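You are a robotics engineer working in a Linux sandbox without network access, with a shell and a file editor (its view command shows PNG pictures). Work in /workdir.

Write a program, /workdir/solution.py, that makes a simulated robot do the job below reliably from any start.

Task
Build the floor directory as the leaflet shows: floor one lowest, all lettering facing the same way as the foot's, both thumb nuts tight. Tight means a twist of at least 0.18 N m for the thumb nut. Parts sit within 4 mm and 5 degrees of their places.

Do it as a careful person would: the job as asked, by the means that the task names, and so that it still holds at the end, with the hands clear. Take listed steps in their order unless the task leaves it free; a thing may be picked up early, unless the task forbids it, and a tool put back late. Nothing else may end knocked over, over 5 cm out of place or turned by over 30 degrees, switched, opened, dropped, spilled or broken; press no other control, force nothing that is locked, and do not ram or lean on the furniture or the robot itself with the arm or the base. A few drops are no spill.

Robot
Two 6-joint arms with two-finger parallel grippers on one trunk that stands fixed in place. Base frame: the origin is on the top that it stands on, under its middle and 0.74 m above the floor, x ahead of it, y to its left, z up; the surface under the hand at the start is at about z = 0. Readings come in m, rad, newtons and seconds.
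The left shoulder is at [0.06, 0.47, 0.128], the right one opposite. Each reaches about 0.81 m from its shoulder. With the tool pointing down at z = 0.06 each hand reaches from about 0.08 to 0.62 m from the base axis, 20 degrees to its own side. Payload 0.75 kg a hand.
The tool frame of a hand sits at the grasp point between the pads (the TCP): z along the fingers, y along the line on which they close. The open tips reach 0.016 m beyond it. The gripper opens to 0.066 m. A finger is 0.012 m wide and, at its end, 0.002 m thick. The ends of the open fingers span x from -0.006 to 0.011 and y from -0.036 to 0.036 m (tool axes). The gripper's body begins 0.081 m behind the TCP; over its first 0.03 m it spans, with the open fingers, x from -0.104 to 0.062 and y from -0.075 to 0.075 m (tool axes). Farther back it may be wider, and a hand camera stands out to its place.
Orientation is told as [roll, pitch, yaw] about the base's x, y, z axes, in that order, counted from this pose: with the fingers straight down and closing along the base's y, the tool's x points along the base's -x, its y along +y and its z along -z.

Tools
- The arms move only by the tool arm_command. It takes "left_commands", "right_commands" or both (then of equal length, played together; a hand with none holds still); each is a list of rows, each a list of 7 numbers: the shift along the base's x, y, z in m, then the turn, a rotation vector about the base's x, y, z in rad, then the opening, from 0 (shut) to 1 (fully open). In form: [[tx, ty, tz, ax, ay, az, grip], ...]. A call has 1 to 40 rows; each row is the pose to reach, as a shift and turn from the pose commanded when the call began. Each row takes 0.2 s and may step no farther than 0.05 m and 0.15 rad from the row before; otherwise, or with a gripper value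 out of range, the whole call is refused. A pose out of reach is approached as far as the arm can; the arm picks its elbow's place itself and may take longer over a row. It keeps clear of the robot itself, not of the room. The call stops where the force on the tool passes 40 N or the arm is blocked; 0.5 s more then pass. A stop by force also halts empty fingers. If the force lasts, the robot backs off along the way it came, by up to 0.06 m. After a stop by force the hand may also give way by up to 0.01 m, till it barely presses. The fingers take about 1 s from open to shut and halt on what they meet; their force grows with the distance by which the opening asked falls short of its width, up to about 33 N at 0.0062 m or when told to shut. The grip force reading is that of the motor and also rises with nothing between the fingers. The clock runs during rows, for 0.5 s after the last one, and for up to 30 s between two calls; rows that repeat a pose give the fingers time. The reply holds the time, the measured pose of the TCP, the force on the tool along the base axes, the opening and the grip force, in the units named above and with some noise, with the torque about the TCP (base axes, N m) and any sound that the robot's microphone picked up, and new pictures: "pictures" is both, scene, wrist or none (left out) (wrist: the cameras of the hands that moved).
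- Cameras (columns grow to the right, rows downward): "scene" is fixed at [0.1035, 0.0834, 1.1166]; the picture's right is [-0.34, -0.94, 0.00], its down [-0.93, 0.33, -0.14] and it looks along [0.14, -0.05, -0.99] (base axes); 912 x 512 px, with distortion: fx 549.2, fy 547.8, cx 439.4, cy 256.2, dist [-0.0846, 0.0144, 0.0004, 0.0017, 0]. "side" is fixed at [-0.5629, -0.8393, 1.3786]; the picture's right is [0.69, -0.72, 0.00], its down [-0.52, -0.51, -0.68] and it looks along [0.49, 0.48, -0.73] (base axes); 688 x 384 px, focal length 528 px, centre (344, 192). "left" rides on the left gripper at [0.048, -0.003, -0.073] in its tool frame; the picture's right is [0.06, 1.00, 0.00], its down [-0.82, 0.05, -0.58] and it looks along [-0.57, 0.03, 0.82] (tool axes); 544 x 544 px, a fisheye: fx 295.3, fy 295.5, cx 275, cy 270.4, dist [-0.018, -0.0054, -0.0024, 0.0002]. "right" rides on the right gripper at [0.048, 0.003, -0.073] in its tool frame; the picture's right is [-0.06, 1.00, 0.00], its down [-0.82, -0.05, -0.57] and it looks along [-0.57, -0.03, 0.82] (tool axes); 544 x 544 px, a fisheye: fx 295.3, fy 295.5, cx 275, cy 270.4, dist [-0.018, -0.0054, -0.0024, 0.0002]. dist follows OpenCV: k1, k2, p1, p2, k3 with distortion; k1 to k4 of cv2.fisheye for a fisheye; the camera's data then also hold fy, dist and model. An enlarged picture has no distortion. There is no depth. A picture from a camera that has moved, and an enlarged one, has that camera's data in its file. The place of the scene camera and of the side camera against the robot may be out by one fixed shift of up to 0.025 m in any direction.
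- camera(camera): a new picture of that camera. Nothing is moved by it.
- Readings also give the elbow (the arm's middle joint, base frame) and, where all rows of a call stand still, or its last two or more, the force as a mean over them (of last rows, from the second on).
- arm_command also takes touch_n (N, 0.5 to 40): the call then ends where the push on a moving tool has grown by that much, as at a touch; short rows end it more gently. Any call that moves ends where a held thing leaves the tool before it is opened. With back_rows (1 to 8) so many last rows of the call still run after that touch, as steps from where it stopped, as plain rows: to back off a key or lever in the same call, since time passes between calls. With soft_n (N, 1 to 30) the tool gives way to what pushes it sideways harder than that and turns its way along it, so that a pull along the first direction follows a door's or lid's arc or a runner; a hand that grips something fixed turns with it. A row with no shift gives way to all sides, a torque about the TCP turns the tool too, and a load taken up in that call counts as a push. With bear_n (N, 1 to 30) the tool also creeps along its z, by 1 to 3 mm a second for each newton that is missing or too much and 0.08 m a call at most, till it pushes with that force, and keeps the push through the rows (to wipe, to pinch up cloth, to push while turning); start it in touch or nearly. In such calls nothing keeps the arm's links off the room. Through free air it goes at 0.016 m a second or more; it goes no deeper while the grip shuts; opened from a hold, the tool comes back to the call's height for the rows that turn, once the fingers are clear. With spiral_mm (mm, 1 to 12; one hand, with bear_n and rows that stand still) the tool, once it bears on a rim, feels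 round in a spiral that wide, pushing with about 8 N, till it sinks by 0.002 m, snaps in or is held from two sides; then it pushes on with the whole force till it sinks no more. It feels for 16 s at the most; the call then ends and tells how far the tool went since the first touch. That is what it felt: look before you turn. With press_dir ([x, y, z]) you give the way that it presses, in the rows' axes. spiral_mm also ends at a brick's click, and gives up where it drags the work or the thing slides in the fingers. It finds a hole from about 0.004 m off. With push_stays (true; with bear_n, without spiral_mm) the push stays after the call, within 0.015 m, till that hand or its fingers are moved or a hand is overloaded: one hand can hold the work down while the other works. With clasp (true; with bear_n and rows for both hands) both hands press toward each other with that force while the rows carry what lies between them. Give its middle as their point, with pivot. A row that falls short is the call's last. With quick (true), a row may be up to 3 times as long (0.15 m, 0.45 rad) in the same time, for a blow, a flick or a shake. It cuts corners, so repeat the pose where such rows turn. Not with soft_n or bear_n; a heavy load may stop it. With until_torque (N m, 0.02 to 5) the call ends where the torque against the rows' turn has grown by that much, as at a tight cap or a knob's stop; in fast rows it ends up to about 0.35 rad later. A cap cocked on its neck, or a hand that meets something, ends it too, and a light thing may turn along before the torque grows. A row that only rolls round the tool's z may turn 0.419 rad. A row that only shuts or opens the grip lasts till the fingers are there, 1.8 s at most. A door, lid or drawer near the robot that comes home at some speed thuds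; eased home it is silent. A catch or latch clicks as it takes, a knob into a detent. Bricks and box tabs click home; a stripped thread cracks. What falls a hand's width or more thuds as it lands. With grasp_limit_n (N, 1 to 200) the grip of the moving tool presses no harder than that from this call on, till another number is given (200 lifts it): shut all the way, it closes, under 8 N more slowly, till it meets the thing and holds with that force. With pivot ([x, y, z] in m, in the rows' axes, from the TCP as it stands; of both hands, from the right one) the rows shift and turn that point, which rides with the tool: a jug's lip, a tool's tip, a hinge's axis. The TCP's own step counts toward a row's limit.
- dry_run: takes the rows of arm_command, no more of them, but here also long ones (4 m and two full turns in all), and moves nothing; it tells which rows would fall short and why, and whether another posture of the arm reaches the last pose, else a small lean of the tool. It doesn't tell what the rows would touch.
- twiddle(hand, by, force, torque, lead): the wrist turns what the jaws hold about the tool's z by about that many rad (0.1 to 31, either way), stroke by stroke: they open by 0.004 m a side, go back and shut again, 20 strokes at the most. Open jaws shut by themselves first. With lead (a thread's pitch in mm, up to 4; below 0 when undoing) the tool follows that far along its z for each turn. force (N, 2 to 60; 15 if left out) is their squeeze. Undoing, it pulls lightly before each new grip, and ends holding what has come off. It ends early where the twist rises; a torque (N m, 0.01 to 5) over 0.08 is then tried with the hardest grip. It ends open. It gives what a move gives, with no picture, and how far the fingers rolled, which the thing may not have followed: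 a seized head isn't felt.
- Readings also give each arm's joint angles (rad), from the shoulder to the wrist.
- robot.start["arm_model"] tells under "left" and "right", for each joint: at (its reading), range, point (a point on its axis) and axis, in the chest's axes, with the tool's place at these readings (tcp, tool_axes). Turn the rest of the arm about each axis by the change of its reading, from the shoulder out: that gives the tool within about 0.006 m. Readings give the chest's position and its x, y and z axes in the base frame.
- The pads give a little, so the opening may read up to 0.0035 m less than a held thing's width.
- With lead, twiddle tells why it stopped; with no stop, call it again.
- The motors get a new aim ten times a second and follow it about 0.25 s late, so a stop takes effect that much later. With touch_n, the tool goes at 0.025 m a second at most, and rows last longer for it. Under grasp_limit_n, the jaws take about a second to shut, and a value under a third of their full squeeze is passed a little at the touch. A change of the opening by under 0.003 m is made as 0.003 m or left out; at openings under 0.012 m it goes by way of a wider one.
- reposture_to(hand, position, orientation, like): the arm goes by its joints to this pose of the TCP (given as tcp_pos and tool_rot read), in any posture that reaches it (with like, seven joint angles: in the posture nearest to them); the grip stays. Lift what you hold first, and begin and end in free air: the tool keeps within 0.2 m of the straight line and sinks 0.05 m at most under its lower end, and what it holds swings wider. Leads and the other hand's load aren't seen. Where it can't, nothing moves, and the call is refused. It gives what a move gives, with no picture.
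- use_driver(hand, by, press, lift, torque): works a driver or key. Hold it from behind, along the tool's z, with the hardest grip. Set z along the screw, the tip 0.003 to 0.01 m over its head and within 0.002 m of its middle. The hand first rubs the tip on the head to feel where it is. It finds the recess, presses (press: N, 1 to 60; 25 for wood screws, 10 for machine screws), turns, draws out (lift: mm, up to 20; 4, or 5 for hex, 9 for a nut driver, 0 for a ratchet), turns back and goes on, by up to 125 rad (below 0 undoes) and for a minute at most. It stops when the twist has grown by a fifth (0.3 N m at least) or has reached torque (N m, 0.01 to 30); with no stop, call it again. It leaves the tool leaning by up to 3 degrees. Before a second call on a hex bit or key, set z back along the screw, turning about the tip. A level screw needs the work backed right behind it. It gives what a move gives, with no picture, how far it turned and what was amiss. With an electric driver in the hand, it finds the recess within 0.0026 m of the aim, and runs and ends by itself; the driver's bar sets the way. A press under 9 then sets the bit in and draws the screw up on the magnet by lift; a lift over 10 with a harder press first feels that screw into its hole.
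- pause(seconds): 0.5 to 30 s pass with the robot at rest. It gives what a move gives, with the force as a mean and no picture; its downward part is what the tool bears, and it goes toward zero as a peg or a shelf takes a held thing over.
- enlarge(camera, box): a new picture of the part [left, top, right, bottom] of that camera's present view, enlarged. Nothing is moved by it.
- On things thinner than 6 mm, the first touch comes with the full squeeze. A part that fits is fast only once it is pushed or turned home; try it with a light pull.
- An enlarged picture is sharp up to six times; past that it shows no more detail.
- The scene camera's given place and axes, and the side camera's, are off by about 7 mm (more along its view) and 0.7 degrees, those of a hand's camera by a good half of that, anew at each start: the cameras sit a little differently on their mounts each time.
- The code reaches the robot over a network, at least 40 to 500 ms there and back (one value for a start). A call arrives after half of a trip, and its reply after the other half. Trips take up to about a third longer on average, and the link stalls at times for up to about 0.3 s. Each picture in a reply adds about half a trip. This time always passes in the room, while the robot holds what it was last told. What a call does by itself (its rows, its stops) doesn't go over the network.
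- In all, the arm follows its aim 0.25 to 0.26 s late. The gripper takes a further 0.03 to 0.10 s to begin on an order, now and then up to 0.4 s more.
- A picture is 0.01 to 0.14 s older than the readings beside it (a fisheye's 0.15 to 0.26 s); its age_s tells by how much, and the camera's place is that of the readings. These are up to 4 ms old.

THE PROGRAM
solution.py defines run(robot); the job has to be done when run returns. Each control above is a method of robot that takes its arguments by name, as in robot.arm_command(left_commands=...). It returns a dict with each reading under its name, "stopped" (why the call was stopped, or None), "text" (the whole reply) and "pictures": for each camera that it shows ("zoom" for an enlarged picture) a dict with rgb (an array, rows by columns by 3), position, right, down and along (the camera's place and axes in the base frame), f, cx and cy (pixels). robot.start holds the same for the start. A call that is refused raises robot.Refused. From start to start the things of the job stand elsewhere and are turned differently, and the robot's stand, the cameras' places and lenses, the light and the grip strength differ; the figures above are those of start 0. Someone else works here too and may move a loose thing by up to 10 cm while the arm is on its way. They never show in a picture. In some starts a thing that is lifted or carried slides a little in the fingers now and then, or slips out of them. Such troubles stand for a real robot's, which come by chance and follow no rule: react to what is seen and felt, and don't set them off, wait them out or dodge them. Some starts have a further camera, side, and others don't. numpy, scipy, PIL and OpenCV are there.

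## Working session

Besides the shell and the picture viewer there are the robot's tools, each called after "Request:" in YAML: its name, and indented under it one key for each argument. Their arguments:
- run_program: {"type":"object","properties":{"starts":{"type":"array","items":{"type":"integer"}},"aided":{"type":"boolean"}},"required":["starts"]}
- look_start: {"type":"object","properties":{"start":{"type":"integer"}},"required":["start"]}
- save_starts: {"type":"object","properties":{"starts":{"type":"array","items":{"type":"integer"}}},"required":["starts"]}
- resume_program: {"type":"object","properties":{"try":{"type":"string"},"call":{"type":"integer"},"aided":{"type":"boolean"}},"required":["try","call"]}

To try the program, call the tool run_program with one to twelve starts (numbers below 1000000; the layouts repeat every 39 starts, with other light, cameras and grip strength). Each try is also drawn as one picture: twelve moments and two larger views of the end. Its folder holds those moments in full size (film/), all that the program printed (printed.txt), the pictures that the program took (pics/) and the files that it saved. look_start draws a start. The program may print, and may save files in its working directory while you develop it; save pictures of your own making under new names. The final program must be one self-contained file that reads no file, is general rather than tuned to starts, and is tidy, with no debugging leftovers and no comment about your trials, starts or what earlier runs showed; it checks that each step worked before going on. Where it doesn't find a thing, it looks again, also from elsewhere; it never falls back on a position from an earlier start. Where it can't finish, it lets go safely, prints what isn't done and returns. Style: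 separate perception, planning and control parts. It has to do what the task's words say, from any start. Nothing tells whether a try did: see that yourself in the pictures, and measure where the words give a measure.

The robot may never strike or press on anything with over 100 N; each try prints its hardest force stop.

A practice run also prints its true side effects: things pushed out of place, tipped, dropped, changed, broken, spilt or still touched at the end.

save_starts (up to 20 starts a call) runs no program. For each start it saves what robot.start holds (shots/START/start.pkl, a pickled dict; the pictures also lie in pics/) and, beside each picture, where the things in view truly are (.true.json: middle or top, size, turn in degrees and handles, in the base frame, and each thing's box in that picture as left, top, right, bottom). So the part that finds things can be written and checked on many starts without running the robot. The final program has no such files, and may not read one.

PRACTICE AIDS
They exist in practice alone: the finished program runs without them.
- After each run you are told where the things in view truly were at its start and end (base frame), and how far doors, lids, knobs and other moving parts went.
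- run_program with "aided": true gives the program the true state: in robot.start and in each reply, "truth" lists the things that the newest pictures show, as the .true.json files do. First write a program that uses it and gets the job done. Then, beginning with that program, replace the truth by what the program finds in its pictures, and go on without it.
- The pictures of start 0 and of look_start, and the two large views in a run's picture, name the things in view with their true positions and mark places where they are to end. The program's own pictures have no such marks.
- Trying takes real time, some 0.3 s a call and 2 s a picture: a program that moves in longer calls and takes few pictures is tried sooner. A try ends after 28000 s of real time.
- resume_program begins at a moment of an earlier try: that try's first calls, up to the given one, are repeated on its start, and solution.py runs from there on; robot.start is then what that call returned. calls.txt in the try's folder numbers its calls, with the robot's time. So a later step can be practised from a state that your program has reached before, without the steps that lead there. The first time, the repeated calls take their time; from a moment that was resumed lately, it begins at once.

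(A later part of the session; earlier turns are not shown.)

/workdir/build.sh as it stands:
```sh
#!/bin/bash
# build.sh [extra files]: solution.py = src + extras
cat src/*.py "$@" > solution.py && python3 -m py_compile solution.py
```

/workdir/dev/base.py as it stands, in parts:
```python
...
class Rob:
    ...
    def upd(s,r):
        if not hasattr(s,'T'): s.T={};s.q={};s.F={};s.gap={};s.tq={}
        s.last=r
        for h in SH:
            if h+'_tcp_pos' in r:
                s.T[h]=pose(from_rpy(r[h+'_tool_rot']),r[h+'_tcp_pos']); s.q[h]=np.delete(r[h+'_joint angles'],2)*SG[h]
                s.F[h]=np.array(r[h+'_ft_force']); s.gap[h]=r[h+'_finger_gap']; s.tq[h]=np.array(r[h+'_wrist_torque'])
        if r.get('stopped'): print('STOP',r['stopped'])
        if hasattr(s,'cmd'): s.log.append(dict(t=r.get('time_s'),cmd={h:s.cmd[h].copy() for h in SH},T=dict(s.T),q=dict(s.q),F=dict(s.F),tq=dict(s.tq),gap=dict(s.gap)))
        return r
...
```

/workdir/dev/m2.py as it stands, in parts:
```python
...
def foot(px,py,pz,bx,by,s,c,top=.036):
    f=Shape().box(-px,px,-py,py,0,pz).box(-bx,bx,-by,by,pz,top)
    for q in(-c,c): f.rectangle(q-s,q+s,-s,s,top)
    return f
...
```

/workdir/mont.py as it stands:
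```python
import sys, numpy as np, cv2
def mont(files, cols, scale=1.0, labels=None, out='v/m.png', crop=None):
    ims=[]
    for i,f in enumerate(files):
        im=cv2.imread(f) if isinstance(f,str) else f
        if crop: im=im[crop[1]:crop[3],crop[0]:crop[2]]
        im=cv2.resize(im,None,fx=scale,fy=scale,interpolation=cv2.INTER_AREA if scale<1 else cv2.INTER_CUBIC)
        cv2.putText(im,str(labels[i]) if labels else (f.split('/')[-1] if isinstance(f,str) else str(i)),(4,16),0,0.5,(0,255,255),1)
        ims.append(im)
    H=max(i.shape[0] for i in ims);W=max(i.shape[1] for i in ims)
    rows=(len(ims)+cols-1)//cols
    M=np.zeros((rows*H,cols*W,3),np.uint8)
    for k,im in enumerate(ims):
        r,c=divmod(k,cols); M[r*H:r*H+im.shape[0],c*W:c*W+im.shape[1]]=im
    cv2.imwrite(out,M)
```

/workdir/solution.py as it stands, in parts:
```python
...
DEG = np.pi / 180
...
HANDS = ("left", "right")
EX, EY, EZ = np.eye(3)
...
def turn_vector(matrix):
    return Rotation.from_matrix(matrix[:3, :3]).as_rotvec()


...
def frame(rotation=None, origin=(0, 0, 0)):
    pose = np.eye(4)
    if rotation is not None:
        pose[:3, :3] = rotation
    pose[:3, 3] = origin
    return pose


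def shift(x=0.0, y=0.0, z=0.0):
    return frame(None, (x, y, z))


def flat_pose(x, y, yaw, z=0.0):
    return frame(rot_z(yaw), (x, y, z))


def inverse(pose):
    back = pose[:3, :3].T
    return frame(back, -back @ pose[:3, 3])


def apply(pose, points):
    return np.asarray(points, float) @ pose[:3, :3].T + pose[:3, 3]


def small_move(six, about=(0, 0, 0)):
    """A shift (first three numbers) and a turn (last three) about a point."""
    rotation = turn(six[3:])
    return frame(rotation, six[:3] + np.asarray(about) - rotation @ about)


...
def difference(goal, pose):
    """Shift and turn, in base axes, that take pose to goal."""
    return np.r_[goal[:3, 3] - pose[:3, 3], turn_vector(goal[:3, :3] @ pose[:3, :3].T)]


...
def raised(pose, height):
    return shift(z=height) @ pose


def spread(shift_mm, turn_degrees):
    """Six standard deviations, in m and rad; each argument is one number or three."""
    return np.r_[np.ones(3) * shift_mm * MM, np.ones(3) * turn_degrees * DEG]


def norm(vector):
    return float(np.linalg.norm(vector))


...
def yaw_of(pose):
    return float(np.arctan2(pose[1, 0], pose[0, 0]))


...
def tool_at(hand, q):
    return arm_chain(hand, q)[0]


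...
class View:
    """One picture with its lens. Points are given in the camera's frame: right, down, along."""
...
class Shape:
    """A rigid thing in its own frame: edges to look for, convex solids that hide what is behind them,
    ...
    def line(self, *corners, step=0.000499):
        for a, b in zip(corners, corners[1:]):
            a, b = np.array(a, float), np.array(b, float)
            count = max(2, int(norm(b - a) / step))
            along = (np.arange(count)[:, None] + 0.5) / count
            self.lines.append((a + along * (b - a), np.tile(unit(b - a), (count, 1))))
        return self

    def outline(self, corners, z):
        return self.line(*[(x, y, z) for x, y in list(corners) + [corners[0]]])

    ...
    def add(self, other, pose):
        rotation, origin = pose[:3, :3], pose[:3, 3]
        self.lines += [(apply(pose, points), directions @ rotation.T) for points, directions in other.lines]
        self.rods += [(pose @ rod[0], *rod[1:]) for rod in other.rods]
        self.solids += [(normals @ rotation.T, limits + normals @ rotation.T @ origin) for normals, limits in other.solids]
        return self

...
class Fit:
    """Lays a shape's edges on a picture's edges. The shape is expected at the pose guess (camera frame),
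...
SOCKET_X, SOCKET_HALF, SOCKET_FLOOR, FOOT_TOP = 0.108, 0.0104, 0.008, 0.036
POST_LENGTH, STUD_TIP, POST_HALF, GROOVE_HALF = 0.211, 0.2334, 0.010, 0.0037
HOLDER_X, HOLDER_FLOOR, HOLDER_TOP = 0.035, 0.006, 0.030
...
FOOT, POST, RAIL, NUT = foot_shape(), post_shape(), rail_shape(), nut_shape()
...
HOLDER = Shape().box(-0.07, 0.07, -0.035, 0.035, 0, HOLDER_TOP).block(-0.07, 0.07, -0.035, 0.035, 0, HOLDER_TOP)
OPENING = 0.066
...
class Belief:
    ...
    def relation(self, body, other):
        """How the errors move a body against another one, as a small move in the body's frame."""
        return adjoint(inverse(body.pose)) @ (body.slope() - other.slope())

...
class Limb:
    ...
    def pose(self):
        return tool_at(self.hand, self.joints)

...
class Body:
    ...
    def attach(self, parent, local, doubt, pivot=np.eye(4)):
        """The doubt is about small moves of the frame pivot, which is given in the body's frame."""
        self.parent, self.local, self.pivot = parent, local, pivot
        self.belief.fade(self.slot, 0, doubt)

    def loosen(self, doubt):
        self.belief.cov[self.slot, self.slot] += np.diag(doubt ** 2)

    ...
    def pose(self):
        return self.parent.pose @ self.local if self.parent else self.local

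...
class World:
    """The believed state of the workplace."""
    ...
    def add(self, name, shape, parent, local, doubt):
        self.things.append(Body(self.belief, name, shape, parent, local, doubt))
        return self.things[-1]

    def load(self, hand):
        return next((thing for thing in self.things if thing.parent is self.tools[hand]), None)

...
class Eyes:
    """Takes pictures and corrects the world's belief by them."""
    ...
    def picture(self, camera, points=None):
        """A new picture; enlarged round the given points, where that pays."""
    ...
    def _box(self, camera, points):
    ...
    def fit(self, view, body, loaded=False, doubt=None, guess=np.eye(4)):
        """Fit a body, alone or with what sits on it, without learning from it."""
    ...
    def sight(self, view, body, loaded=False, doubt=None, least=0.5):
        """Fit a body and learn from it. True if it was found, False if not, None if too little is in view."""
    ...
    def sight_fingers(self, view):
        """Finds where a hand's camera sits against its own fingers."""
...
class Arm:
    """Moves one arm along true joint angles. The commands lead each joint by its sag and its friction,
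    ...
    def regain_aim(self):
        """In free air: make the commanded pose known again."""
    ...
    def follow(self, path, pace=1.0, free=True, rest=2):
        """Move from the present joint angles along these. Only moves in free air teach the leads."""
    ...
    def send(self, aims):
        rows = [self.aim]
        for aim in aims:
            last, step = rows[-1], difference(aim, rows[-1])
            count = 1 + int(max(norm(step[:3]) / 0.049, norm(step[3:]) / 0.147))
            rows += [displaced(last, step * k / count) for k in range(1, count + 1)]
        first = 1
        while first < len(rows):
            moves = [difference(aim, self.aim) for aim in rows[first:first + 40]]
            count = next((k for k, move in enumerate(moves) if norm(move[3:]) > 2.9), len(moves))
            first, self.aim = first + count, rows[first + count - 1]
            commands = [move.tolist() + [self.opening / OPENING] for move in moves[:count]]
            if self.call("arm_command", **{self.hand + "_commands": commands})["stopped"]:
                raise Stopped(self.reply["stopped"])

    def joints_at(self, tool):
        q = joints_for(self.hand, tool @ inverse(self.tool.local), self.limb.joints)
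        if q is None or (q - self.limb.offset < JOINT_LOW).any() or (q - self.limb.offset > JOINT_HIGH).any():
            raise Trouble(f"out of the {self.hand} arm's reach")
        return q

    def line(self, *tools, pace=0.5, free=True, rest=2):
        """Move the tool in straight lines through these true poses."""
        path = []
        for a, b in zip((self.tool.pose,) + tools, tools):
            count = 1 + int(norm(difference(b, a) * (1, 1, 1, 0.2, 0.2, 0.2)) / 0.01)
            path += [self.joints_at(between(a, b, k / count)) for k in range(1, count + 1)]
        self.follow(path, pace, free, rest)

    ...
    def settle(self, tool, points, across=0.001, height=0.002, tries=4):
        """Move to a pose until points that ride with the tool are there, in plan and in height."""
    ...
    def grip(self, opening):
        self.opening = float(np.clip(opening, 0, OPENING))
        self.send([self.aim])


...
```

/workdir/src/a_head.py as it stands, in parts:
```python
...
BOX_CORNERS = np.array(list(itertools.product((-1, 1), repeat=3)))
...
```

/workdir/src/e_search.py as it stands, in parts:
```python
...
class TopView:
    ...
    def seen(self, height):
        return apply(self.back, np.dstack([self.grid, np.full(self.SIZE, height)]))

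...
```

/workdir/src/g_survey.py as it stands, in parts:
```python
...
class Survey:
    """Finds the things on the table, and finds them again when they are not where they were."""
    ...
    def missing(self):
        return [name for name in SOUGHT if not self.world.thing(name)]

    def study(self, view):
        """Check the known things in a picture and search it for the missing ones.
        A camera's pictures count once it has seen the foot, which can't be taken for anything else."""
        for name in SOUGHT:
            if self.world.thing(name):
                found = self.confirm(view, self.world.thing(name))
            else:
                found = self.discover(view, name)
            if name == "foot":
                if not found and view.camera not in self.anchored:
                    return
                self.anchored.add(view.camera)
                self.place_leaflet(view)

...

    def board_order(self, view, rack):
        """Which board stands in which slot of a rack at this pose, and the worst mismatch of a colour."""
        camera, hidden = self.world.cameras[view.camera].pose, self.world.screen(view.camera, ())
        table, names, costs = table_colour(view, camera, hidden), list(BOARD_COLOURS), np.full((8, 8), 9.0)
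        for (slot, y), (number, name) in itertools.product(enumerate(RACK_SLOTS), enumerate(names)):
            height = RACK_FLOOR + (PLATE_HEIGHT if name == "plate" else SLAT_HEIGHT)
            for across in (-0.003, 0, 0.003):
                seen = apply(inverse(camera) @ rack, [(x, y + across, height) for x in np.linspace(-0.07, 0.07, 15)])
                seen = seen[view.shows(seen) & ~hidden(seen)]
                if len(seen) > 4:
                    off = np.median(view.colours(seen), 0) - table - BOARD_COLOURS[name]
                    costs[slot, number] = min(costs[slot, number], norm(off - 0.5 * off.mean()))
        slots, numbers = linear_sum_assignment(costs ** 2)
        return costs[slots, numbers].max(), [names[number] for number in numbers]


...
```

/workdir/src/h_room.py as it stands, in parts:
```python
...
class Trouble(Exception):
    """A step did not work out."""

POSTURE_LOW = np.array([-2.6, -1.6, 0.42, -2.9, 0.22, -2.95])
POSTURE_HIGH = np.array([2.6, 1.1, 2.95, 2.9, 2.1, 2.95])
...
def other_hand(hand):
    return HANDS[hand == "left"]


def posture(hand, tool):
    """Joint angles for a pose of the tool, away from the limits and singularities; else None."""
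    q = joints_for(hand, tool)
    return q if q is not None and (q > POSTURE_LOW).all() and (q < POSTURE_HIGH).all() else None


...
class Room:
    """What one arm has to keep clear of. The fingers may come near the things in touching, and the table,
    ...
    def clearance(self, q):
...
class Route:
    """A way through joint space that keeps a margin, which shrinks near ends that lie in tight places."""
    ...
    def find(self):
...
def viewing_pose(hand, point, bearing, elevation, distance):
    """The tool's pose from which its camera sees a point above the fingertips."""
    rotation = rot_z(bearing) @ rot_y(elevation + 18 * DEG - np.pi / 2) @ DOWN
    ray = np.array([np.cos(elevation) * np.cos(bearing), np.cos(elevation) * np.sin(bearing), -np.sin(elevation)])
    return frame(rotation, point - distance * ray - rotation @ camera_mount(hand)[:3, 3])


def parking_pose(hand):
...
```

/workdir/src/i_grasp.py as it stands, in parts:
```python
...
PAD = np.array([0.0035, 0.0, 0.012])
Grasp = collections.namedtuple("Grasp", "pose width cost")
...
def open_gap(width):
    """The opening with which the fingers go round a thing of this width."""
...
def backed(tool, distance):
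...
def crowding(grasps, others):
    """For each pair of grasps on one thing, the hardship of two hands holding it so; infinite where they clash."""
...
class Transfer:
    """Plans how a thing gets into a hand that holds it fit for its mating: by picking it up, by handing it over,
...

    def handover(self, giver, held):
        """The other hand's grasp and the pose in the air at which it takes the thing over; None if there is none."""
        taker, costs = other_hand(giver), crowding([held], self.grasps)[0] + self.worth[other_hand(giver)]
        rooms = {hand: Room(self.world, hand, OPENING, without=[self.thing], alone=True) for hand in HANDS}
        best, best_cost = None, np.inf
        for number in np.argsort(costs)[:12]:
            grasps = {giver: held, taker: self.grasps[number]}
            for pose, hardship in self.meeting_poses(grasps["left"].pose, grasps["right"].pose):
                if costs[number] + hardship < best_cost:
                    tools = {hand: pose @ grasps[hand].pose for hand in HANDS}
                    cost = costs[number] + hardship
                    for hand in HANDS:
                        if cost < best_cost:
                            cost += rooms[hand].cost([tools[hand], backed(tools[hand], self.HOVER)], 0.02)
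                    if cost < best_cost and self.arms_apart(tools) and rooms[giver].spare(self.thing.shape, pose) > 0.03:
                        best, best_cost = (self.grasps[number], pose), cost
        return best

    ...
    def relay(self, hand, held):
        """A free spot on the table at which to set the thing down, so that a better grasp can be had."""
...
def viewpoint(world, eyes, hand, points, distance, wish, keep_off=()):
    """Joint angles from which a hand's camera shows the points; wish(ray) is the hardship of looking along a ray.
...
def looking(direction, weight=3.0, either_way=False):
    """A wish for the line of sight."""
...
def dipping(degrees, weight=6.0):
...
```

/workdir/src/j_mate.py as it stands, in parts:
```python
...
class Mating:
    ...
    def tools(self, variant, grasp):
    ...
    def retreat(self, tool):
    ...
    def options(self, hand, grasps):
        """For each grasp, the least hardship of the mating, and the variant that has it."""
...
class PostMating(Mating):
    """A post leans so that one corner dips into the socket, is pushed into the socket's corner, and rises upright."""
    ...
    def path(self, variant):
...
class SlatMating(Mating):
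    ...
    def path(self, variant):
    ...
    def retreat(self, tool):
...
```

```bash
cd /workdir && cat > src/l_crew.py <<'E'
# ======================================================================================================
# Control: skills of the two arms and their cameras
# ======================================================================================================

IN_FINGERS = spread((1.5, 0.2, 1.5), (2, 1.5, 0.7))
SLIDE = spread((2, 0.05, 2), (0.7, 1.5, 0.2))


def corners_of(thing):
    return np.vstack([apply(thing.pose @ pose, half * BOX_CORNERS) for pose, half in thing.shape.blocks])


class Crew:
    """Travels, looks, picks up, hands over and lets go."""

    def __init__(self, robot):
        self.world = World(robot.start)
        self.eyes = Eyes(robot, self.world)
        self.survey = Survey(self.world, self.eyes)
        self.arms = {hand: Arm(robot, self.world, hand) for hand in HANDS}
        self.widths = {}

    def travel(self, hand, goal, opening=None, ask=True):
        """Move to joint angles by a free way; the other arm makes room if need be and ask allows it."""
        arm, world = self.arms[hand], self.world
        arm.regain_aim()
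        gap = max(arm.limb.gap, opening or 0)
        for last_chance in (not ask, True):
            room = Room(world, hand, gap)
            crowded = room.clearance(goal) < min(0.02, Room(world, hand, gap, alone=True).clearance(goal) - 0.001)
            route = None if crowded and not last_chance else Route(room, arm.limb.joints, goal).find()
            if route or last_chance:
                break
            self.park(other_hand(hand), ask=False)
        if not route:
            raise Trouble(f"no free way for the {hand} arm")
        arm.opening = arm.opening if opening is None else opening
        arm.follow(route[1:])

    def go(self, hand, tool, opening=None, ask=True):
        goal = posture(hand, tool)
        self.travel(hand, self.arms[hand].joints_at(tool) if goal is None else goal, opening, ask)

    def park(self, hand, ask=True):
        self.go(hand, parking_pose(hand), ask=ask)

    def watch(self, hand, points, distance, wish, keep_off=()):
        """Bring an empty hand's camera to where it shows the points; False if there is no such place."""
        joints = viewpoint(self.world, self.eyes, hand, points, distance, wish, keep_off)
        if joints is not None:
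            self.travel(hand, joints, OPENING, ask=False)
        return joints is not None

    def look(self, camera, things, points=None):
        """Take a picture and fit these things in turn; tells for each what Eyes.sight does."""
        view = self.eyes.picture(camera, points)
        return [self.eyes.sight(view, thing) for thing in things]

    def holder_of(self, thing):
        return next((hand for hand in HANDS if self.world.load(hand) is thing), None)

    def held(self, hand):
        return Grasp(inverse(self.world.load(hand).local), self.widths[hand], 0.0)

    def close_on(self, hand, thing, grasp, ask=True):
        """Approach a thing by sight and shut the fingers on it."""
        arm, support = self.arms[hand], thing.parent if thing.parent in self.world.things else None
        self.go(hand, backed(thing.pose @ grasp.pose, Transfer.HOVER), open_gap(grasp.width), ask)
        for distance in (0.02, 0.0):
            view = self.eyes.picture(hand)
            if support:
                self.eyes.sight(view, support, loaded=True)
            if self.eyes.sight(view, thing) is False:
                raise Lost(thing)
            arm.line(backed(thing.pose @ grasp.pose, distance), pace=0.4)
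        arm.settle(thing.pose @ grasp.pose, [PAD], across=0.0015, height=0.002, tries=2)
        arm.grip(0)
        if not grasp.width - 0.0045 < arm.limb.gap < grasp.width + 0.0015:
            self.let_go(hand, grasp.width)
            raise Lost(thing)
        # The fingers centre the thing and square it up; along their faces it stays where it was seen.
        slip = difference(inverse(arm.tool.pose) @ thing.pose @ grasp.pose, np.eye(4)) * (1, 0, 1, 0, 1, 0)
        thing.attach(arm.tool, small_move(slip) @ inverse(grasp.pose), IN_FINGERS, pivot=grasp.pose @ shift(*PAD))
        self.widths[hand] = grasp.width

    def let_go(self, hand, width, retreat=None):
        arm = self.arms[hand]
        arm.grip(open_gap(width))
        arm.line(backed(arm.tool.pose, 0.05) if retreat is None else retreat, rest=0)

    def pick(self, hand, thing, grasp):
        self.close_on(hand, thing, grasp)
        arm = self.arms[hand]
        arm.line(raised(arm.tool.pose, Transfer.LIFT), pace=0.3)
        self.look(hand, [thing])

    def hand_over(self, giver, thing, grasp, pose):
        width = self.widths[giver]
        self.go(giver, pose @ inverse(thing.local))
        thing.loosen(SLIDE)
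        self.close_on(other_hand(giver), thing, grasp, ask=False)
        self.let_go(giver, width)

    def set_down(self, hand, thing, pose):
        arm = self.arms[hand]
        self.go(hand, raised(pose, Transfer.LIFT) @ inverse(thing.local))
        thing.loosen(SLIDE)
        self.look(hand, [thing])
        arm.settle(raised(pose, 0.006) @ inverse(thing.local), [PAD], across=0.003, height=0.001, tries=2)
        arm.line(raised(pose, -0.001) @ inverse(thing.local), pace=0.15, free=False)
        thing.attach(None, flat_pose(*thing.pose[:2, 3], yaw_of(thing.pose)), spread((2.5, 2.5, 0.4), (0.1, 0.1, 3)))
        self.let_go(hand, self.widths[hand])

    def bring(self, thing, mating):
        """Get a thing into a hand that can mate it; gives the hand and the variant of the mating."""
        transfer = Transfer(self.world, thing, mating)
        for _ in range(6):
            hand = self.holder_of(thing)
            if hand is None:
                hand, grasp = transfer.pick()
                self.pick(hand, thing, grasp)
            held = self.held(hand)
            cost, variant = mating.options(hand, [held])[0]
            if cost < np.inf and cost <= transfer.change_cost(hand, held) + 3:
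                return hand, variant
            spot = transfer.relay(hand, held) if thing.shape is NUT and held.pose[2, 2] < -0.6 else None
            meeting = transfer.handover(hand, held) if spot is None else None
            if spot is not None:
                self.set_down(hand, thing, spot)
            elif meeting:
                self.hand_over(hand, thing, *meeting)
            elif cost < np.inf:
                return hand, variant
            else:
                break
        raise Trouble(f"no fit grasp on the {thing.name}")


E
cat > src/m_fitter.py <<'E'
# ======================================================================================================
# Control: carrying out the matings
# ======================================================================================================

class Fitter:
    """One hand takes its load through a mating while the other one's camera watches."""

    def __init__(self, crew, mating):
        self.crew, self.world, self.mating, self.thing, self.foot = crew, crew.world, mating, mating.thing, mating.foot
        self.hand, self.variant = crew.bring(self.thing, mating)
        self.arm, self.watcher = crew.arms[self.hand], other_hand(self.hand)

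    def tool_for(self, pose):
        return self.foot.pose @ pose @ inverse(self.thing.local)

    def place(self):
        """The load's pose in the foot's frame."""
        return inverse(self.foot.pose) @ self.thing.pose

    def prepare(self, sights, distance, wish):
        """Go to the hover and post the watcher. Sights are the points, in the foot's frame, that it has to see."""
        self.crew.go(self.hand, self.tool_for(self.mating.path(self.variant)[0]))
        self.thing.loosen(SLIDE)
        self.sights, tools = sights, self.mating.tools(self.variant, self.crew.held(self.hand))
        keep_off = [q for q in (posture(self.hand, tool) for tool in tools) if q is not None]
        if not self.crew.watch(self.watcher, apply(self.foot.pose, sights), distance, wish, keep_off):
            self.crew.park(self.watcher, ask=False)
            self.watcher = "scene"

    def measure(self, others, margin=0.02):
        """Both cameras find the load and the other things that matter."""
        box = (self.sights[:, None] + margin * BOX_CORNERS).reshape(-1, 3)
        found = [self.crew.look(camera, others + [self.thing], points)[-1]
                 for camera, points in ((self.hand, None), (self.watcher, apply(self.foot.pose, box)))]
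        if True not in found:
            raise Lost(self.thing)

    def hover(self, pose, points, across=0.001, height=0.001):
        """Come to rest in free air with these points of the load in their places."""
        return self.arm.settle(self.tool_for(pose), apply(self.thing.local, points), across, height)

    def slide(self, *poses, pace=0.12):
        """Move in touch with the work; gives by how much the load stays above the last pose."""
        self.arm.line(*[self.tool_for(pose) for pose in poses], pace=pace, free=False, rest=1)
        return self.place()[2, 3] - poses[-1][2, 3]

    def release(self, doubt):
        self.thing.attach(self.foot, self.mating.seat(self.variant), doubt)
        self.crew.let_go(self.hand, self.crew.widths[self.hand], self.mating.retreat(self.arm.tool.pose))


def fit_post(crew, post, sides):
    mating = PostMating(crew.world, post, sides)
    fitter = Fitter(crew, mating)
    stage, seat = functools.partial(mating.stage, fitter.variant), mating.seat(fitter.variant)
    mouth = apply(seat, (BOX_CORNERS * (0.0125, 0.0125, 0.005)) + (0, 0, FOOT_TOP - SOCKET_FLOOR + 0.006))
    corner, lean = [POST_HALF * fitter.variant[1]], mating.LEAN
    fitter.prepare(mouth, 0.2, dipping(35))
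    fitter.measure([mating.foot], 0.04)
    fitter.hover(stage(lean, mating.INSET, -0.005), corner, 0.002, 0.002)
    fitter.measure([mating.foot], 0.03)
    fitter.hover(stage(lean, mating.INSET, -0.003), corner, 0.0015, 0.001)
    fitter.slide(stage(lean, mating.INSET, 0.0028))
    fitter.slide(stage(lean, -mating.PUSH, 0.0032))
    held_up = fitter.slide(*[stage(share * lean, -mating.PUSH, depth) for share, depth in ((0.6, 0.004), (0.3, 0.007), (0, 0.012))])
    if held_up > 0.005:
        fitter.slide(stage(0, 0, -0.02), pace=0.3)
        raise Trouble("the post did not go into its socket")
    fitter.slide(stage(0, -0.001, 0.02), seat)
    fitter.release(spread((0.4, 0.4, 0.3), (0.3, 0.3, 1)))
    return fitter


E
cat > src/n_job.py <<'E'
# ======================================================================================================
# The job
# ======================================================================================================

# Views of the table for the left hand, mirrored for the right: point, bearing, elevation and distance.
SURVEY_VIEWS = [((0.31, 0.03), -52, 63, 0.42), ((0.30, 0.27), -29, 69, 0.40), ((0.42, 0.30), -10, 60, 0.42),
                ((0.14, 0.14), -75, 65, 0.40), ((0.42, 0.05), -35, 55, 0.45), ((0.25, 0.42), 20, 80, 0.42)]


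class Job:
    def __init__(self, robot):
        self.crew = Crew(robot)
        self.world, self.done, self.sockets, self.studs = self.crew.world, [], [-1, 1], [-1, 1]

    def get_ready(self):
        crew = self.crew
        for hand, arm in crew.arms.items():
            arm.regain_aim()
            arm.follow([arm.limb.joints + (0, -0.25, 0, 0, 0.25, 0), posture(hand, parking_pose(hand))])
            for opening in (0.02, OPENING):
                arm.grip(opening)
                arm.send([arm.aim] * 2)
                crew.eyes.sight_fingers(crew.eyes.picture(hand))
        for first in range(0, len(SURVEY_VIEWS), 2):
            for hand, side in zip(HANDS, (1, -1)):
                for (x, y), bearing, elevation, distance in SURVEY_VIEWS[first:first + 2]:
                    crew.go(hand, viewing_pose(hand, np.array([x, side * y, 0]), side * bearing * DEG, elevation * DEG, distance), ask=False)
                    crew.survey.study(crew.eyes.picture(hand))
            crew.survey.study(crew.eyes.picture("scene"))
            if not crew.survey.missing():
                break
        if crew.survey.missing():
            raise Trouble("not found: " + ", ".join(crew.survey.missing()))
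        self.inspect()

    def inspect(self):
        """Close looks at the lettering and at the posts' grooves."""
        crew, world = self.crew, self.world
        for name, wish, distance in (("foot", 0.9, 0.28), ("rack", 1.4, 0.3), ("holder", 2.0, 0.2)):
            thing = world.thing(name)
            hand = HANDS[int(thing.pose[1, 3] < (-0.05 if name == "foot" else 0))]
            points = corners_of(thing)
            points = points[points[:, 2] > 0.1] if name == "holder" else points
            crew.watch(hand, points + 0.001 * EZ, distance, looking(thing.pose[:3, 1] - wish * EZ))
            view = crew.eyes.picture(hand, points)
            crew.eyes.sight(view, thing, loaded=True)
            if name == "holder":
                crew.survey.find_grooves(view)

    def post(self, name):
        fitter = fit_post(self.crew, self.world.thing(name), self.sockets)
        self.crew.look(fitter.watcher, [fitter.foot, fitter.thing])
        self.sockets.remove(fitter.variant[0])

    def steps(self):
        return [("survey", self.get_ready)] + [(name, functools.partial(self.post, name)) for name in ("first post", "second post")]

    def work(self):
        for name, step in self.steps():
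            if name not in self.done:
                step()
                self.done.append(name)


def run(robot):
    Job(robot).work()
E
python3 - <<'E'
p='/workdir/src/h_room.py'; s=open(p).read()
s=s.replace('''POSTURE_LOW =''','''class Lost(Trouble):
    """A thing is not where it was believed to be."""

    def __init__(self, thing):
        super().__init__(f"the {thing.name} is not where it should be")
        self.thing = thing


POSTURE_LOW =''',1)
open(p,'w').write(s)
p='/workdir/src/i_grasp.py'; s=open(p).read()
s=s.replace('''    def handover(self, giver, held):''','''    def change_cost(self, hand, held):
        """The hardship that is left if the thing first goes to another grasp."""
        costs = [(crowding([held], self.grasps)[0] + self.worth[other_hand(hand)]).min()]
        if self.thing.shape is NUT:
            costs.append(self.RELAY + min(final.min() for final in self.final.values()))
        return min(costs)

    def handover(self, giver, held):''')
open(p,'w').write(s)
p='/workdir/src/g_survey.py'; s=open(p).read()
s=s.replace('''    def board_order(self''','''    def find_grooves(self, view):
        """Tell the two posts apart from their holder, each turned as its groove is seen."""
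        holder = self.world.thing("holder")
        holder.shape = HOLDER
        posts = [self.world.add(name, POST, holder, shift(x, 0, HOLDER_FLOOR), spread((0.7, 0.7, 0.3), (0.3, 0.3, 2)))
                 for name, x in (("first post", -HOLDER_X), ("second post", HOLDER_X))]
        for post in posts:
            turns = [flat_pose(0, 0, quarter * np.pi / 2) for quarter in range(4)]
            fits = [self.eyes.fit(view, post, guess=quarter) for quarter in turns]
            post.local = post.local @ turns[int(np.argmax([fit.score - 0.5 * fit.count for fit in fits]))]
            self.eyes.sight(view, post)

    def board_order(self''')
open(p,'w').write(s)
E
cat > dev/hooks.py <<'E'


# ---- development hooks (not part of the final program) ----
import pickle,time,glob,io,os,sys,traceback
_SH={n:v for n,v in list(globals().items()) if isinstance(v,Shape)}
_G=globals(); _T0=time.time(); _LOG=open('log.txt','w',buffering=1); np.set_printoptions(precision=1,suppress=True,linewidth=220)
class _Rob:
    def __init__(s,r,n=0): s.r=r; s.start=r.start; s.Refused=r.Refused; s.n=n; s.t=r.start['time_s']; s.last=r.start; s.truth=None
    def __getattr__(s,n):
        def f(**k):
            try: r=getattr(s.r,n)(**k)
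            except s.Refused as e: s.n+=1; log('REFUSED',n,e); raise
            s.n+=1; s.t=r.get('time_s',s.t); s.last=r
            if r.get('truth'): s.truth=r['truth']
            if r.get('stopped') or n=='twiddle': log('STOP' if r.get('stopped') else 'CALL',n,r.get('stopped'),r['text'][:300].replace('\n',' | ') if n!='arm_command' else '')
            for l in r['text'].split('\n'):
                if any(w in l.lower() for w in ('sound','heard','thud','click','note')): log('TEXT',l[:200])
            return r
        return f
def log(*a): print(f'{ROB.n:4d} {ROB.t:6.1f}',*a,file=_LOG)
class _P(pickle.Pickler):
    def persistent_id(s,o):
        if isinstance(o,_Rob): return 'ROB'
        if isinstance(o,Shape):
            for n,v in _SH.items():
                if v is o: return n
        if isinstance(o,type) and _G.get(o.__name__) is o and o.__module__==Shape.__module__: return o.__name__
class _U(pickle.Unpickler):
    def persistent_load(s,n): return ROB if n=='ROB' else _G[n]
def _vstate(s): return {k:v for k,v in s.__dict__.items() if k not in ('tone','logs')}
View.__getstate__=_vstate
def checkpoint(tag):
    for a in JOB.crew.arms.values(): a.reply={k:v for k,v in a.reply.items() if k!='pictures'}
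    c=JOB.crew.survey.card; JOB.crew.survey.card=None if 'survey' in JOB.done else c
    _P(open(f'ck_{ROB.n:04d}_{ROB.t:.1f}.pkl','wb')).dump(JOB); JOB.crew.survey.card=c; log('CHECKPOINT',tag,f'real {time.time()-_T0:.0f}')
def _canvas(view): return (255*(view.rgb[...,::-1]/255)**.75).astype(np.uint8)
def _dots(im,px,color):
    for u in px: cv2.circle(im,(int(u[0]*16),int(u[1]*16)),11,color,-1,cv2.LINE_AA,4)
_fit=Eyes.fit
def _fit2(s,view,body,*a,**k):
    f=_fit(s,view,body,*a,**k)
    if not hasattr(view,'im'): view.im=_canvas(view); view.n=ROB.n
    if f.count: _dots(view.im,Fit.outline(view,f.shape,f.pose,f.hidden,7)[1],(0,255,0) if f.match>.6 else (0,0,255))
    cv2.imwrite(f'o_{view.n:04d}.jpg',view.im,[1,88]); m=f.root@f.x
    log(f'  fit {view.camera:5s} {body.name:11s} n={f.count:3d} m={f.match:.2f} |x|={norm(f.x):.1f}',m[:3]*1e3,m[3:]/DEG)
    return f
Eyes.fit=_fit2
def _wrap(cls,name,before=None,after=None):
    old=getattr(cls,name)
    def f(s,*a,**k):
        if before: before(s,*a,**k)
        r=old(s,*a,**k)
        if after: after(s,r,*a,**k)
        return r
    setattr(cls,name,f)
def _gs(g): return f'pad{apply(g.pose,PAD)*1e3} z{g.pose[:3,2].round(2).tolist()} x{g.pose[:3,0].round(1).tolist()}'
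def _place(T): return f'{T[:3,3]*1e3} {turn_vector(T)/DEG}'
def _force(a): return np.array(a.reply.get(a.hand+'_ft_force',(0,0,0)))
_wrap(Crew,'close_on',lambda s,h,t,g,**k:log('CLOSE_ON',h,t.name,_gs(g)),lambda s,r,h,t,g,**k:log(' held',_gs(s.held(h)),'gap',round(s.arms[h].limb.gap*1e3,1)))
_wrap(Crew,'travel',None,lambda s,r,h,q,*a,**k:log(' travel',h,s.arms[h].tool.pose[:3,3]*1e3,'err',difference(tool_at(h,q),s.arms[h].tool.pose)[:3]*1e3))
_wrap(Crew,'bring',None,lambda s,r,*a:(log('BROUGHT',r),checkpoint('brought')))
_wrap(Fitter,'measure',None,lambda s,r,*a,**k:log(' measured',_place(s.place()),'sd',(lambda J:np.sqrt(np.diag(J@s.world.belief.cov@J.T)))(s.world.belief.relation(s.thing,s.foot))*1e3,_gs(s.crew.held(s.hand))))
_wrap(Fitter,'hover',None,lambda s,r,p,pts,*a,**k:log(' hover',r,(apply(s.place(),pts)-apply(p,pts)).ravel()*1e3,'F',_force(s.arm)))
def _slid(s,r,*p,**k):
    d=difference(s.place(),p[-1]); log(' slide',d[:3]*1e3,d[3:]/DEG,'F',_force(s.arm))
    if SNAP: s.crew.eyes.robot.enlarge(camera=s.watcher,box=s.crew.eyes._box(s.watcher,apply(s.foot.pose,(s.sights[:,None]+.02*BOX_CORNERS).reshape(-1,3))) or [40,40,500,500])
_wrap(Fitter,'slide',None,_slid)
_steps=Job.steps
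def _steps2(s):
    for name,step in _steps(s):
        if name in s.done: continue
        log('STEP',name); yield name,step
        checkpoint('after '+name); print(name,ROB.n,round(ROB.t),end='; ')
        if name==UNTIL: return
Job.steps=_steps2
SNAP=False; UNTIL=None
def run(robot):
    global ROB,JOB
    ROB=_Rob(robot); t=robot.start['time_s']
    if t>0:
        start=os.path.basename(os.getcwd()).split('_')[1]
        F=sorted(glob.glob(f'/workdir/runs/*_{start}*/ck_*.pkl'),key=lambda f:(round(abs(float(f.split('_')[-1][:-4])-t),1),[-ord(c) for c in f]))
        ROB.n=int(F[0].split('_')[-2]); JOB=_U(open(F[0],'rb')).load(); log('RESUMED',F[0],t)
    else: JOB=Job(ROB)
    try: JOB.work()
    except Exception as e:
        log(traceback.format_exc()); print('FAILED',repr(e))
    log('END',f'real {time.time()-_T0:.0f}')
E
cat > b.sh <<'E'
#!/bin/bash
# b.sh 'python settings': development build with hooks
echo "$1" > /tmp/set.py; ./build.sh dev/hooks.py /tmp/set.py
E
chmod +x b.sh; ./b.sh 'SNAP=True'; wc -l solution.py
```

```text
2154 solution.py
```

Request:
run_program:
  starts: [0,2,5]

```text
start 0: the program ran to its end; ended at 118 s after 57 calls; force stops 0; side effects: sign post1 is still touched; picture: runs/010_start0/film.png
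truly, at the start (base frame, m): grooved post middle [0.367, -0.211, 0.123], turned -166.0 degrees; grooved post middle [0.384, -0.279, 0.123], turned -76.0 degrees; top rail middle [0.224, -0.096, 0.01], turned -97.0 degrees; floor slat middle [0.334, 0.388, 0.019], turned -80.0 degrees; floor slat middle [0.246, 0.373, 0.019], turned -80.0 degrees; floor slat middle [0.394, 0.398, 0.019], turned -80.0 degrees; floor slat middle [0.275, 0.378, 0.019], turned -80.0 degrees; floor slat middle [0.216, 0.368, 0.019], turned -80.0 degrees; floor slat middle [0.364, 0.393, 0.019], turned -80.0 degrees; floor slat middle [0.305, 0.383, 0.019], turned -80.0 degrees; welcome plate middle [0.423, 0.403, 0.029], turned -80.0 degrees; thumb nut middle [0.5, -0.082, 0.009], turned -103.0 degrees; thumb nut middle [0.08, -0.247, 0.009], turned 61.0 degrees; post holder middle [0.376, -0.245, 0.015], turned -76.0 degrees; slat holder middle [0.32, 0.385, 0.007], turned -80.0 degrees; sign foot middle [0.33, 0.03, 0.018], turned -90.0 degrees
truly, at the end (base frame, m): grooved post middle [0.329, -0.079, 0.17], turned 90.0 degrees; grooved post middle [0.384, -0.279, 0.123], turned -76.0 degrees; top rail middle [0.224, -0.096, 0.01], turned -97.0 degrees; floor slat middle [0.334, 0.388, 0.019], turned -80.0 degrees; floor slat middle [0.246, 0.373, 0.019], turned -80.0 degrees; floor slat middle [0.394, 0.398, 0.019], turned -80.0 degrees; floor slat middle [0.275, 0.378, 0.019], turned -80.0 degrees; floor slat middle [0.216, 0.368, 0.019], turned -80.0 degrees; floor slat middle [0.364, 0.393, 0.019], turned -80.0 degrees; floor slat middle [0.305, 0.383, 0.019], turned -80.0 degrees; welcome plate middle [0.423, 0.403, 0.029], turned -80.0 degrees; thumb nut middle [0.5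, -0.082, 0.009], turned -103.0 degrees; thumb nut middle [0.08, -0.247, 0.009], turned 61.0 degrees; sign foot middle [0.33, 0.03, 0.018], turned -90.0 degrees; post holder middle [0.376, -0.245, 0.015], turned -76.0 degrees; leaflet middle [0.652, 0.025, 0.133], turned -92.0 degrees
survey 31 70; FAILED Trouble('the post did not go into its socket')

start 2: the program ran to its end; ended at 105 s after 59 calls; force stops 0; side effects: sign post1 is still touched; picture: runs/010_start2/film.png
truly, at the start (base frame, m): grooved post middle [0.243, -0.298, 0.123], turned 142.0 degrees; grooved post middle [0.2, -0.353, 0.123], turned -128.0 degrees; top rail middle [0.43, -0.309, 0.01], turned 82.0 degrees; floor slat middle [0.28, 0.247, 0.019], turned -88.0 degrees; floor slat middle [0.19, 0.244, 0.019], turned -88.0 degrees; floor slat middle [0.34, 0.249, 0.019], turned -88.0 degrees; floor slat middle [0.22, 0.245, 0.019], turned -88.0 degrees; floor slat middle [0.16, 0.243, 0.019], turned -88.0 degrees; floor slat middle [0.31, 0.248, 0.019], turned -88.0 degrees; floor slat middle [0.25, 0.246, 0.019], turned -88.0 degrees; welcome plate middle [0.37, 0.25, 0.029], turned -88.0 degrees; thumb nut middle [0.174, -0.094, 0.009], turned 55.0 degrees; thumb nut middle [0.16, -0.034, 0.009], turned -13.0 degrees; sign foot middle [0.33, -0.07, 0.018], turned -90.0 degrees; slat holder middle [0.265, 0.246, 0.007], turned -88.0 degrees; post holder middle [0.221, -0.326, 0.015], turned -128.0 degrees
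truly, at the end (base frame, m): grooved post middle [0.328, -0.177, 0.172], turned 90.0 degrees; grooved post middle [0.2, -0.354, 0.123], turned -128.0 degrees; top rail middle [0.43, -0.309, 0.01], turned 82.0 degrees; floor slat middle [0.28, 0.247, 0.019], turned -88.0 degrees; floor slat middle [0.19, 0.244, 0.019], turned -88.0 degrees; floor slat middle [0.34, 0.249, 0.019], turned -88.0 degrees; floor slat middle [0.22, 0.245, 0.019], turned -88.0 degrees; floor slat middle [0.16, 0.243, 0.019], turned -88.0 degrees; floor slat middle [0.31, 0.248, 0.019], turned -88.0 degrees; floor slat middle [0.25, 0.246, 0.019], turned -88.0 degrees; welcome plate middle [0.37, 0.25, 0.029], turned -88.0 degrees; thumb nut middle [0.174, -0.094, 0.009], turned 55.0 degrees; thumb nut middle [0.16, -0.034, 0.009], turned -13.0 degrees; sign foot middle [0.33, -0.07, 0.018], turned -90.0 degrees; post holder middle [0.221, -0.326, 0.015], turned -128.0 degrees; slat holder middle [0.265, 0.246, 0.007], turned -88.0 degrees
survey 31 64; FAILED Trouble('the post did not go into its socket')

start 5: the program ran to its end; ended at 117 s after 59 calls; force stops 0; side effects: sign post1 is still touched; picture: runs/010_start5/film.png
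truly, at the start (base frame, m): grooved post middle [0.188, -0.252, 0.123], turned 148.0 degrees; grooved post middle [0.151, -0.312, 0.123], turned -122.0 degrees; top rail middle [0.438, -0.404, 0.01], turned 173.0 degrees; floor slat middle [0.41, 0.319, 0.019], turned -90.0 degrees; floor slat middle [0.32, 0.32, 0.019], turned -90.0 degrees; floor slat middle [0.47, 0.318, 0.019], turned -90.0 degrees; floor slat middle [0.35, 0.319, 0.019], turned -90.0 degrees; floor slat middle [0.29, 0.32, 0.019], turned -90.0 degrees; floor slat middle [0.44, 0.319, 0.019], turned -90.0 degrees; floor slat middle [0.38, 0.319, 0.019], turned -90.0 degrees; welcome plate middle [0.5, 0.318, 0.029], turned -90.0 degrees; thumb nut middle [0.387, -0.035, 0.009], turned 159.0 degrees; thumb nut middle [0.281, -0.211, 0.009], turned -123.0 degrees; sign foot middle [0.28, -0.02, 0.018], turned -90.0 degrees; slat holder middle [0.395, 0.319, 0.007], turned -90.0 degrees; leaflet middle [0.559, -0.045, 0.133], turned -85.0 degrees
truly, at the end (base frame, m): grooved post middle [0.278, -0.127, 0.173], turned 90.0 degrees; grooved post middle [0.151, -0.312, 0.123], turned -122.0 degrees; top rail middle [0.438, -0.404, 0.01], turned 173.0 degrees; floor slat middle [0.41, 0.319, 0.019], turned -90.0 degrees; floor slat middle [0.32, 0.32, 0.019], turned -90.0 degrees; floor slat middle [0.47, 0.318, 0.019], turned -90.0 degrees; floor slat middle [0.35, 0.319, 0.019], turned -90.0 degrees; floor slat middle [0.29, 0.32, 0.019], turned -90.0 degrees; floor slat middle [0.44, 0.319, 0.019], turned -90.0 degrees; floor slat middle [0.38, 0.319, 0.019], turned -90.0 degrees; welcome plate middle [0.5, 0.318, 0.029], turned -90.0 degrees; thumb nut middle [0.387, -0.035, 0.009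], turned 159.0 degrees; thumb nut middle [0.281, -0.211, 0.009], turned -123.0 degrees; sign foot middle [0.28, -0.02, 0.018], turned -90.0 degrees; leaflet middle [0.559, -0.045, 0.133], turned -85.0 degrees; post holder middle [0.17, -0.282, 0.015], turned -122.0 degrees
survey 31 72; FAILED Trouble('the post did not go into its socket')
```

```bash
cd /workdir; cut -c1-200 runs/010_start0/log.txt | tail -62; tail -18 runs/010_start2/log.txt | head -9|cut -c1-200; ls runs/010_start0 runs/010_start0/pics | grep -v json | tr '\n' ' '
```

```text
  25   56.4   fit scene first nut   n= 16 m=1.00 |x|=0.4 [ 0.6 -0.2  0.7] [ 0. -0. -0.]
  25   56.4   fit scene second nut  n= 14 m=1.00 |x|=0.4 [ 0.9 -0.5 -0.3] [-0. -0.  0.]
  26   62.5  travel left [184.4 183.4 192.4] err [ 0.1 -1.6 -1. ]
  27   62.5   fit left  foot        n=510 m=0.95 |x|=1.6 [ 0.9  2.9 -0.6] [ 0.2 -0.1  0.3]
  28   66.8  travel left [204.6 384.7 188.1] err [ 0.3 -0.8  0.1]
  29   66.8   fit left  rack        n=1917 m=0.97 |x|=1.2 [-0.3  0.3  1.1] [ 0.2 -0.2 -0.1]
  30   70.3  travel right [ 328.2 -266.4  344.2] err [-1.9 -0.2 -0.2]
  31   70.3   fit right holder      n=452 m=0.92 |x|=1.8 [-2.4 -1.3  2.3] [-0.1  0.1 -0.1]
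  31   70.3   fit right first post  n=338 m=0.58 |x|=0.6 [-0.2  0.5 -0.7] [-0.1 -0.1 -0.2]
  31   70.3   fit right first post  n=229 m=0.87 |x|=1.0 [ 0.6  0.3 -1. ] [-0.1  0.2 -0.3]
  31   70.3   fit right first post  n=236 m=0.84 |x|=0.6 [ 0.2 -0.5 -0.6] [ 0.1  0.1 -0.2]
  31   70.3   fit right first post  n=368 m=0.94 |x|=1.2 [-0.9 -0.2 -1.4] [ 0.1 -0.2 -0.2]
  31   70.3   fit right first post  n=368 m=0.95 |x|=1.2 [-1.  -0.2 -1.5] [ 0.1 -0.2 -0.2]
  31   70.3   fit right second post n=239 m=0.95 |x|=0.4 [ 0.1  0.3 -0.2] [-0.1  0.   0.2]
  31   70.3   fit right second post n=230 m=0.92 |x|=0.4 [ 0.3 -0.1 -0.1] [0.  0.1 0.2]
  31   70.3   fit right second post n=345 m=0.61 |x|=0.4 [-0.  -0.3 -0.1] [ 0.1 -0.   0.2]
  31   70.3   fit right second post n=373 m=0.56 |x|=0.4 [-0.3  0.1 -0.2] [-0.  -0.1  0.2]
  31   70.3   fit right second post n=239 m=0.95 |x|=0.4 [ 0.1  0.3 -0.2] [-0.1  0.   0.2]
  31   70.3 CHECKPOINT after survey real 93
  31   70.3 STEP first post
  31   70.3 CLOSE_ON right first post pad[  0.   0. 196.] z[0.0, 0.0, -1.0] x[1.0, -0.0, 0.0]
  32   74.7  travel right [ 379.9 -210.3  271.5] err [-1.6 -1.7  2.4]
  33   74.7   fit right holder      n=284 m=0.94 |x|=1.5 [-0.4 -0.4  2.1] [0.2 0.  0.2]
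  33   74.7   fit right first post  n=101 m=0.95 |x|=0.9 [ 0.2 -0.4  0.6] [-0.1  0.1  0. ]
  35   77.7   fit right holder      n=387 m=0.96 |x|=1.1 [-0.1  0.1  1.4] [0.1 0.  0.1]
  35   77.7   fit right first post  n=158 m=0.93 |x|=0.4 [0.1 0.  0.4] [ 0.   0.  -0.1]
  39   85.6  held pad[ -0.3   0.  195.3] z[0.0, 0.0, -1.0] x[1.0, 0.0, 0.0] gap 19.6
  41   88.0   fit right first post  n=218 m=0.89 |x|=0.6 [ 2.5 -0.5 -0.5] [-0.2 -0.9  0.1]
  41   88.0 BROUGHT ('right', (1, array([-1,  1,  0])))
  41   88.0 CHECKPOINT brought real 116
  42   93.6  travel right [ 293.  -127.6  255.8] err [0.6 0.8 1. ]
  43   97.3  travel left [273.9  34.9 161.1] err [0.3 0.1 0.5]
  44   97.3   fit right foot        n=208 m=0.97 |x|=1.0 [ 1.3 -0.6 -1.2] [-0.1 -0.2 -0.2]
  44   97.3   fit right first post  n=214 m=0.83 |x|=0.4 [-1.8  0.4  0.3] [0.1 0.6 0. ]
  45   97.3   fit left  foot        n=485 m=0.98 |x|=1.7 [ 1.1  1.5 -0.9] [-0.   0.1  0.2]
  45   97.3   fit left  first post  n=217 m=0.98 |x|=1.2 [-2.1 -0.2  0.1] [-0.   0.3 -0. ]
  45   97.3  measured [108.8   1.1  60. ] [ 19.1 -20.  177.8] sd [0.8 0.3 0.6 3.1 5.3 6.4] pad[ -0.2  -0.  195.2] z[0.0, 0.0, -1.0] x[1.0, -0.0, 0.0]
  46  100.8  hover True [ 0.1 -0.5 -0.6] F [4.9 8.6 1.3]
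  47  100.8   fit right foot        n=214 m=0.96 |x|=0.5 [ 0.2  0.1 -0.2] [ 0.1 -0.  -0.1]
  47  100.8   fit right first post  n=214 m=0.86 |x|=0.4 [0.3 0.1 0. ] [ 0.  -0.1  0. ]
  48  100.8   fit left  foot        n=449 m=0.98 |x|=1.5 [0.2 0.2 0.1] [-0.1  0.3  0.2]
  48  100.8   fit left  first post  n=284 m=0.95 |x|=0.9 [-1.1 -0.4 -0.4] [ 0.   0.  -0.1]
  48  100.8  measured [105.2   2.   45.4] [ 20.3 -19.7 177.7] sd [0.6 0.3 0.4 2.4 4.3 4.5] pad[ -0.3  -0.1 195.2] z[0.0, 0.0, -1.0] x[1.0, -0.0, 0.0]
  49  104.0  hover True [-0.3  0.2 -0.9] F [ 6.7 10.2  4. ]
  50  105.8  slide [-0.8 -0.1  1.4] [ 0.   0.1 -0. ] F [6.4 7.4 3.3]
  52  108.1  slide [-0.5  2.5  2.2] [ 0.3  0.2 -0.1] F [6.3 7.7 3.8]
  54  114.4  slide [-5.4  3.5 13.5] [1.3 1.4 0.4] F [-8.2 -8.7  6.2]
  56  116.8  slide [ 0.4  0.2 -1.6] [ 0.1 -0.3  0.2] F [-11.3 -14.8 -11.6]
  57  116.8 Traceback (most recent call last):
  File "solution.py", line 2150, in run
    try: JOB.work()
         ~~~~~~~~^^
  File "solution.py", line 2060, in work
    step()
    ~~~~^^
  File "solution.py", line 2050, in post
    fitter = fit_post(self.crew, self.world.thing(name), self.sockets)
  File "solution.py", line 1994, in fit_post
    raise Trouble("the post did not go into its socket")
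<run_path>.Trouble: the post did not go into its socket

  57  116.8 END real 161
  52   95.2  slide [-1.8  1.2  2.3] [ 0.2  0.3 -0.2] F [6.5 6.4 3. ]
  54   97.0  slide [-1.4  1.7  2.4] [ 0.2  0.3 -0.2] F [8.7 6.7 2.7]
  56  102.7  slide [-5.7  3.7 11.1] [1.3 1.3 0.2] F [-7.9 -6.4  7.6]
  58  104.3  slide [-1.1 -0.9 -2.2] [-0.  -0.   0.2] F [ -9.2  -9.5 -10. ]
  59  104.3 Traceback (most recent call last):
  File "solution.py", line 2150, in run
    try: JOB.work()
         ~~~~~~~~^^
  File "solution.py", line 2060, in work
runs/010_start0: calls.txt ck_0031_70.3.pkl ck_0041_88.0.pkl film film.png log.txt o_0018.jpg o_0020.jpg o_0022.jpg o_0024.jpg o_0025.jpg o_0027.jpg o_0029.jpg o_0031.jpg o_0033.jpg o_0035.jpg o_0041.jpg o_0044.jpg o_0045.jpg o_0047.jpg o_0048.jpg pics printed.txt solution.py  runs/010_start0/pics: 000_left.png 000_right.png 000_scene.png 000_side.png 006_left.png 010_left.png 016_right.png 020_right.png 022_left.png 026_left.png 029_right.png 031_right.png 032_scene.png 034_zoom.png 037_zoom.png 039_zoom.png 042_right.png 044_right.png 052_right.png 056_right.png 057_zoom.png 060_right.png 061_zoom.png 065_zoom.png 067_zoom.png 070_zoom.png 072_zoom.png 
```

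```bash
cd /workdir && python3 - <<'E'
from mont import mont
R='runs/010_start0/'
mont([R+f for f in ('o_0027.jpg','o_0029.jpg','o_0031.jpg','o_0035.jpg','o_0047.jpg','o_0048.jpg','pics/065_zoom.png','pics/067_zoom.png','pics/070_zoom.png')],3,1,None,'v/a.png')
E
sed -n '48,62p' runs/010_start0/calls.txt | cut -c1-150
```

```text
48 102.0 s enlarge
49 104.0 s arm_command
50 105.8 s arm_command
51 106.2 s enlarge
52 108.1 s arm_command
53 108.7 s enlarge
54 114.4 s arm_command
55 114.8 s enlarge
56 116.8 s arm_command
57 117.2 s enlarge
```

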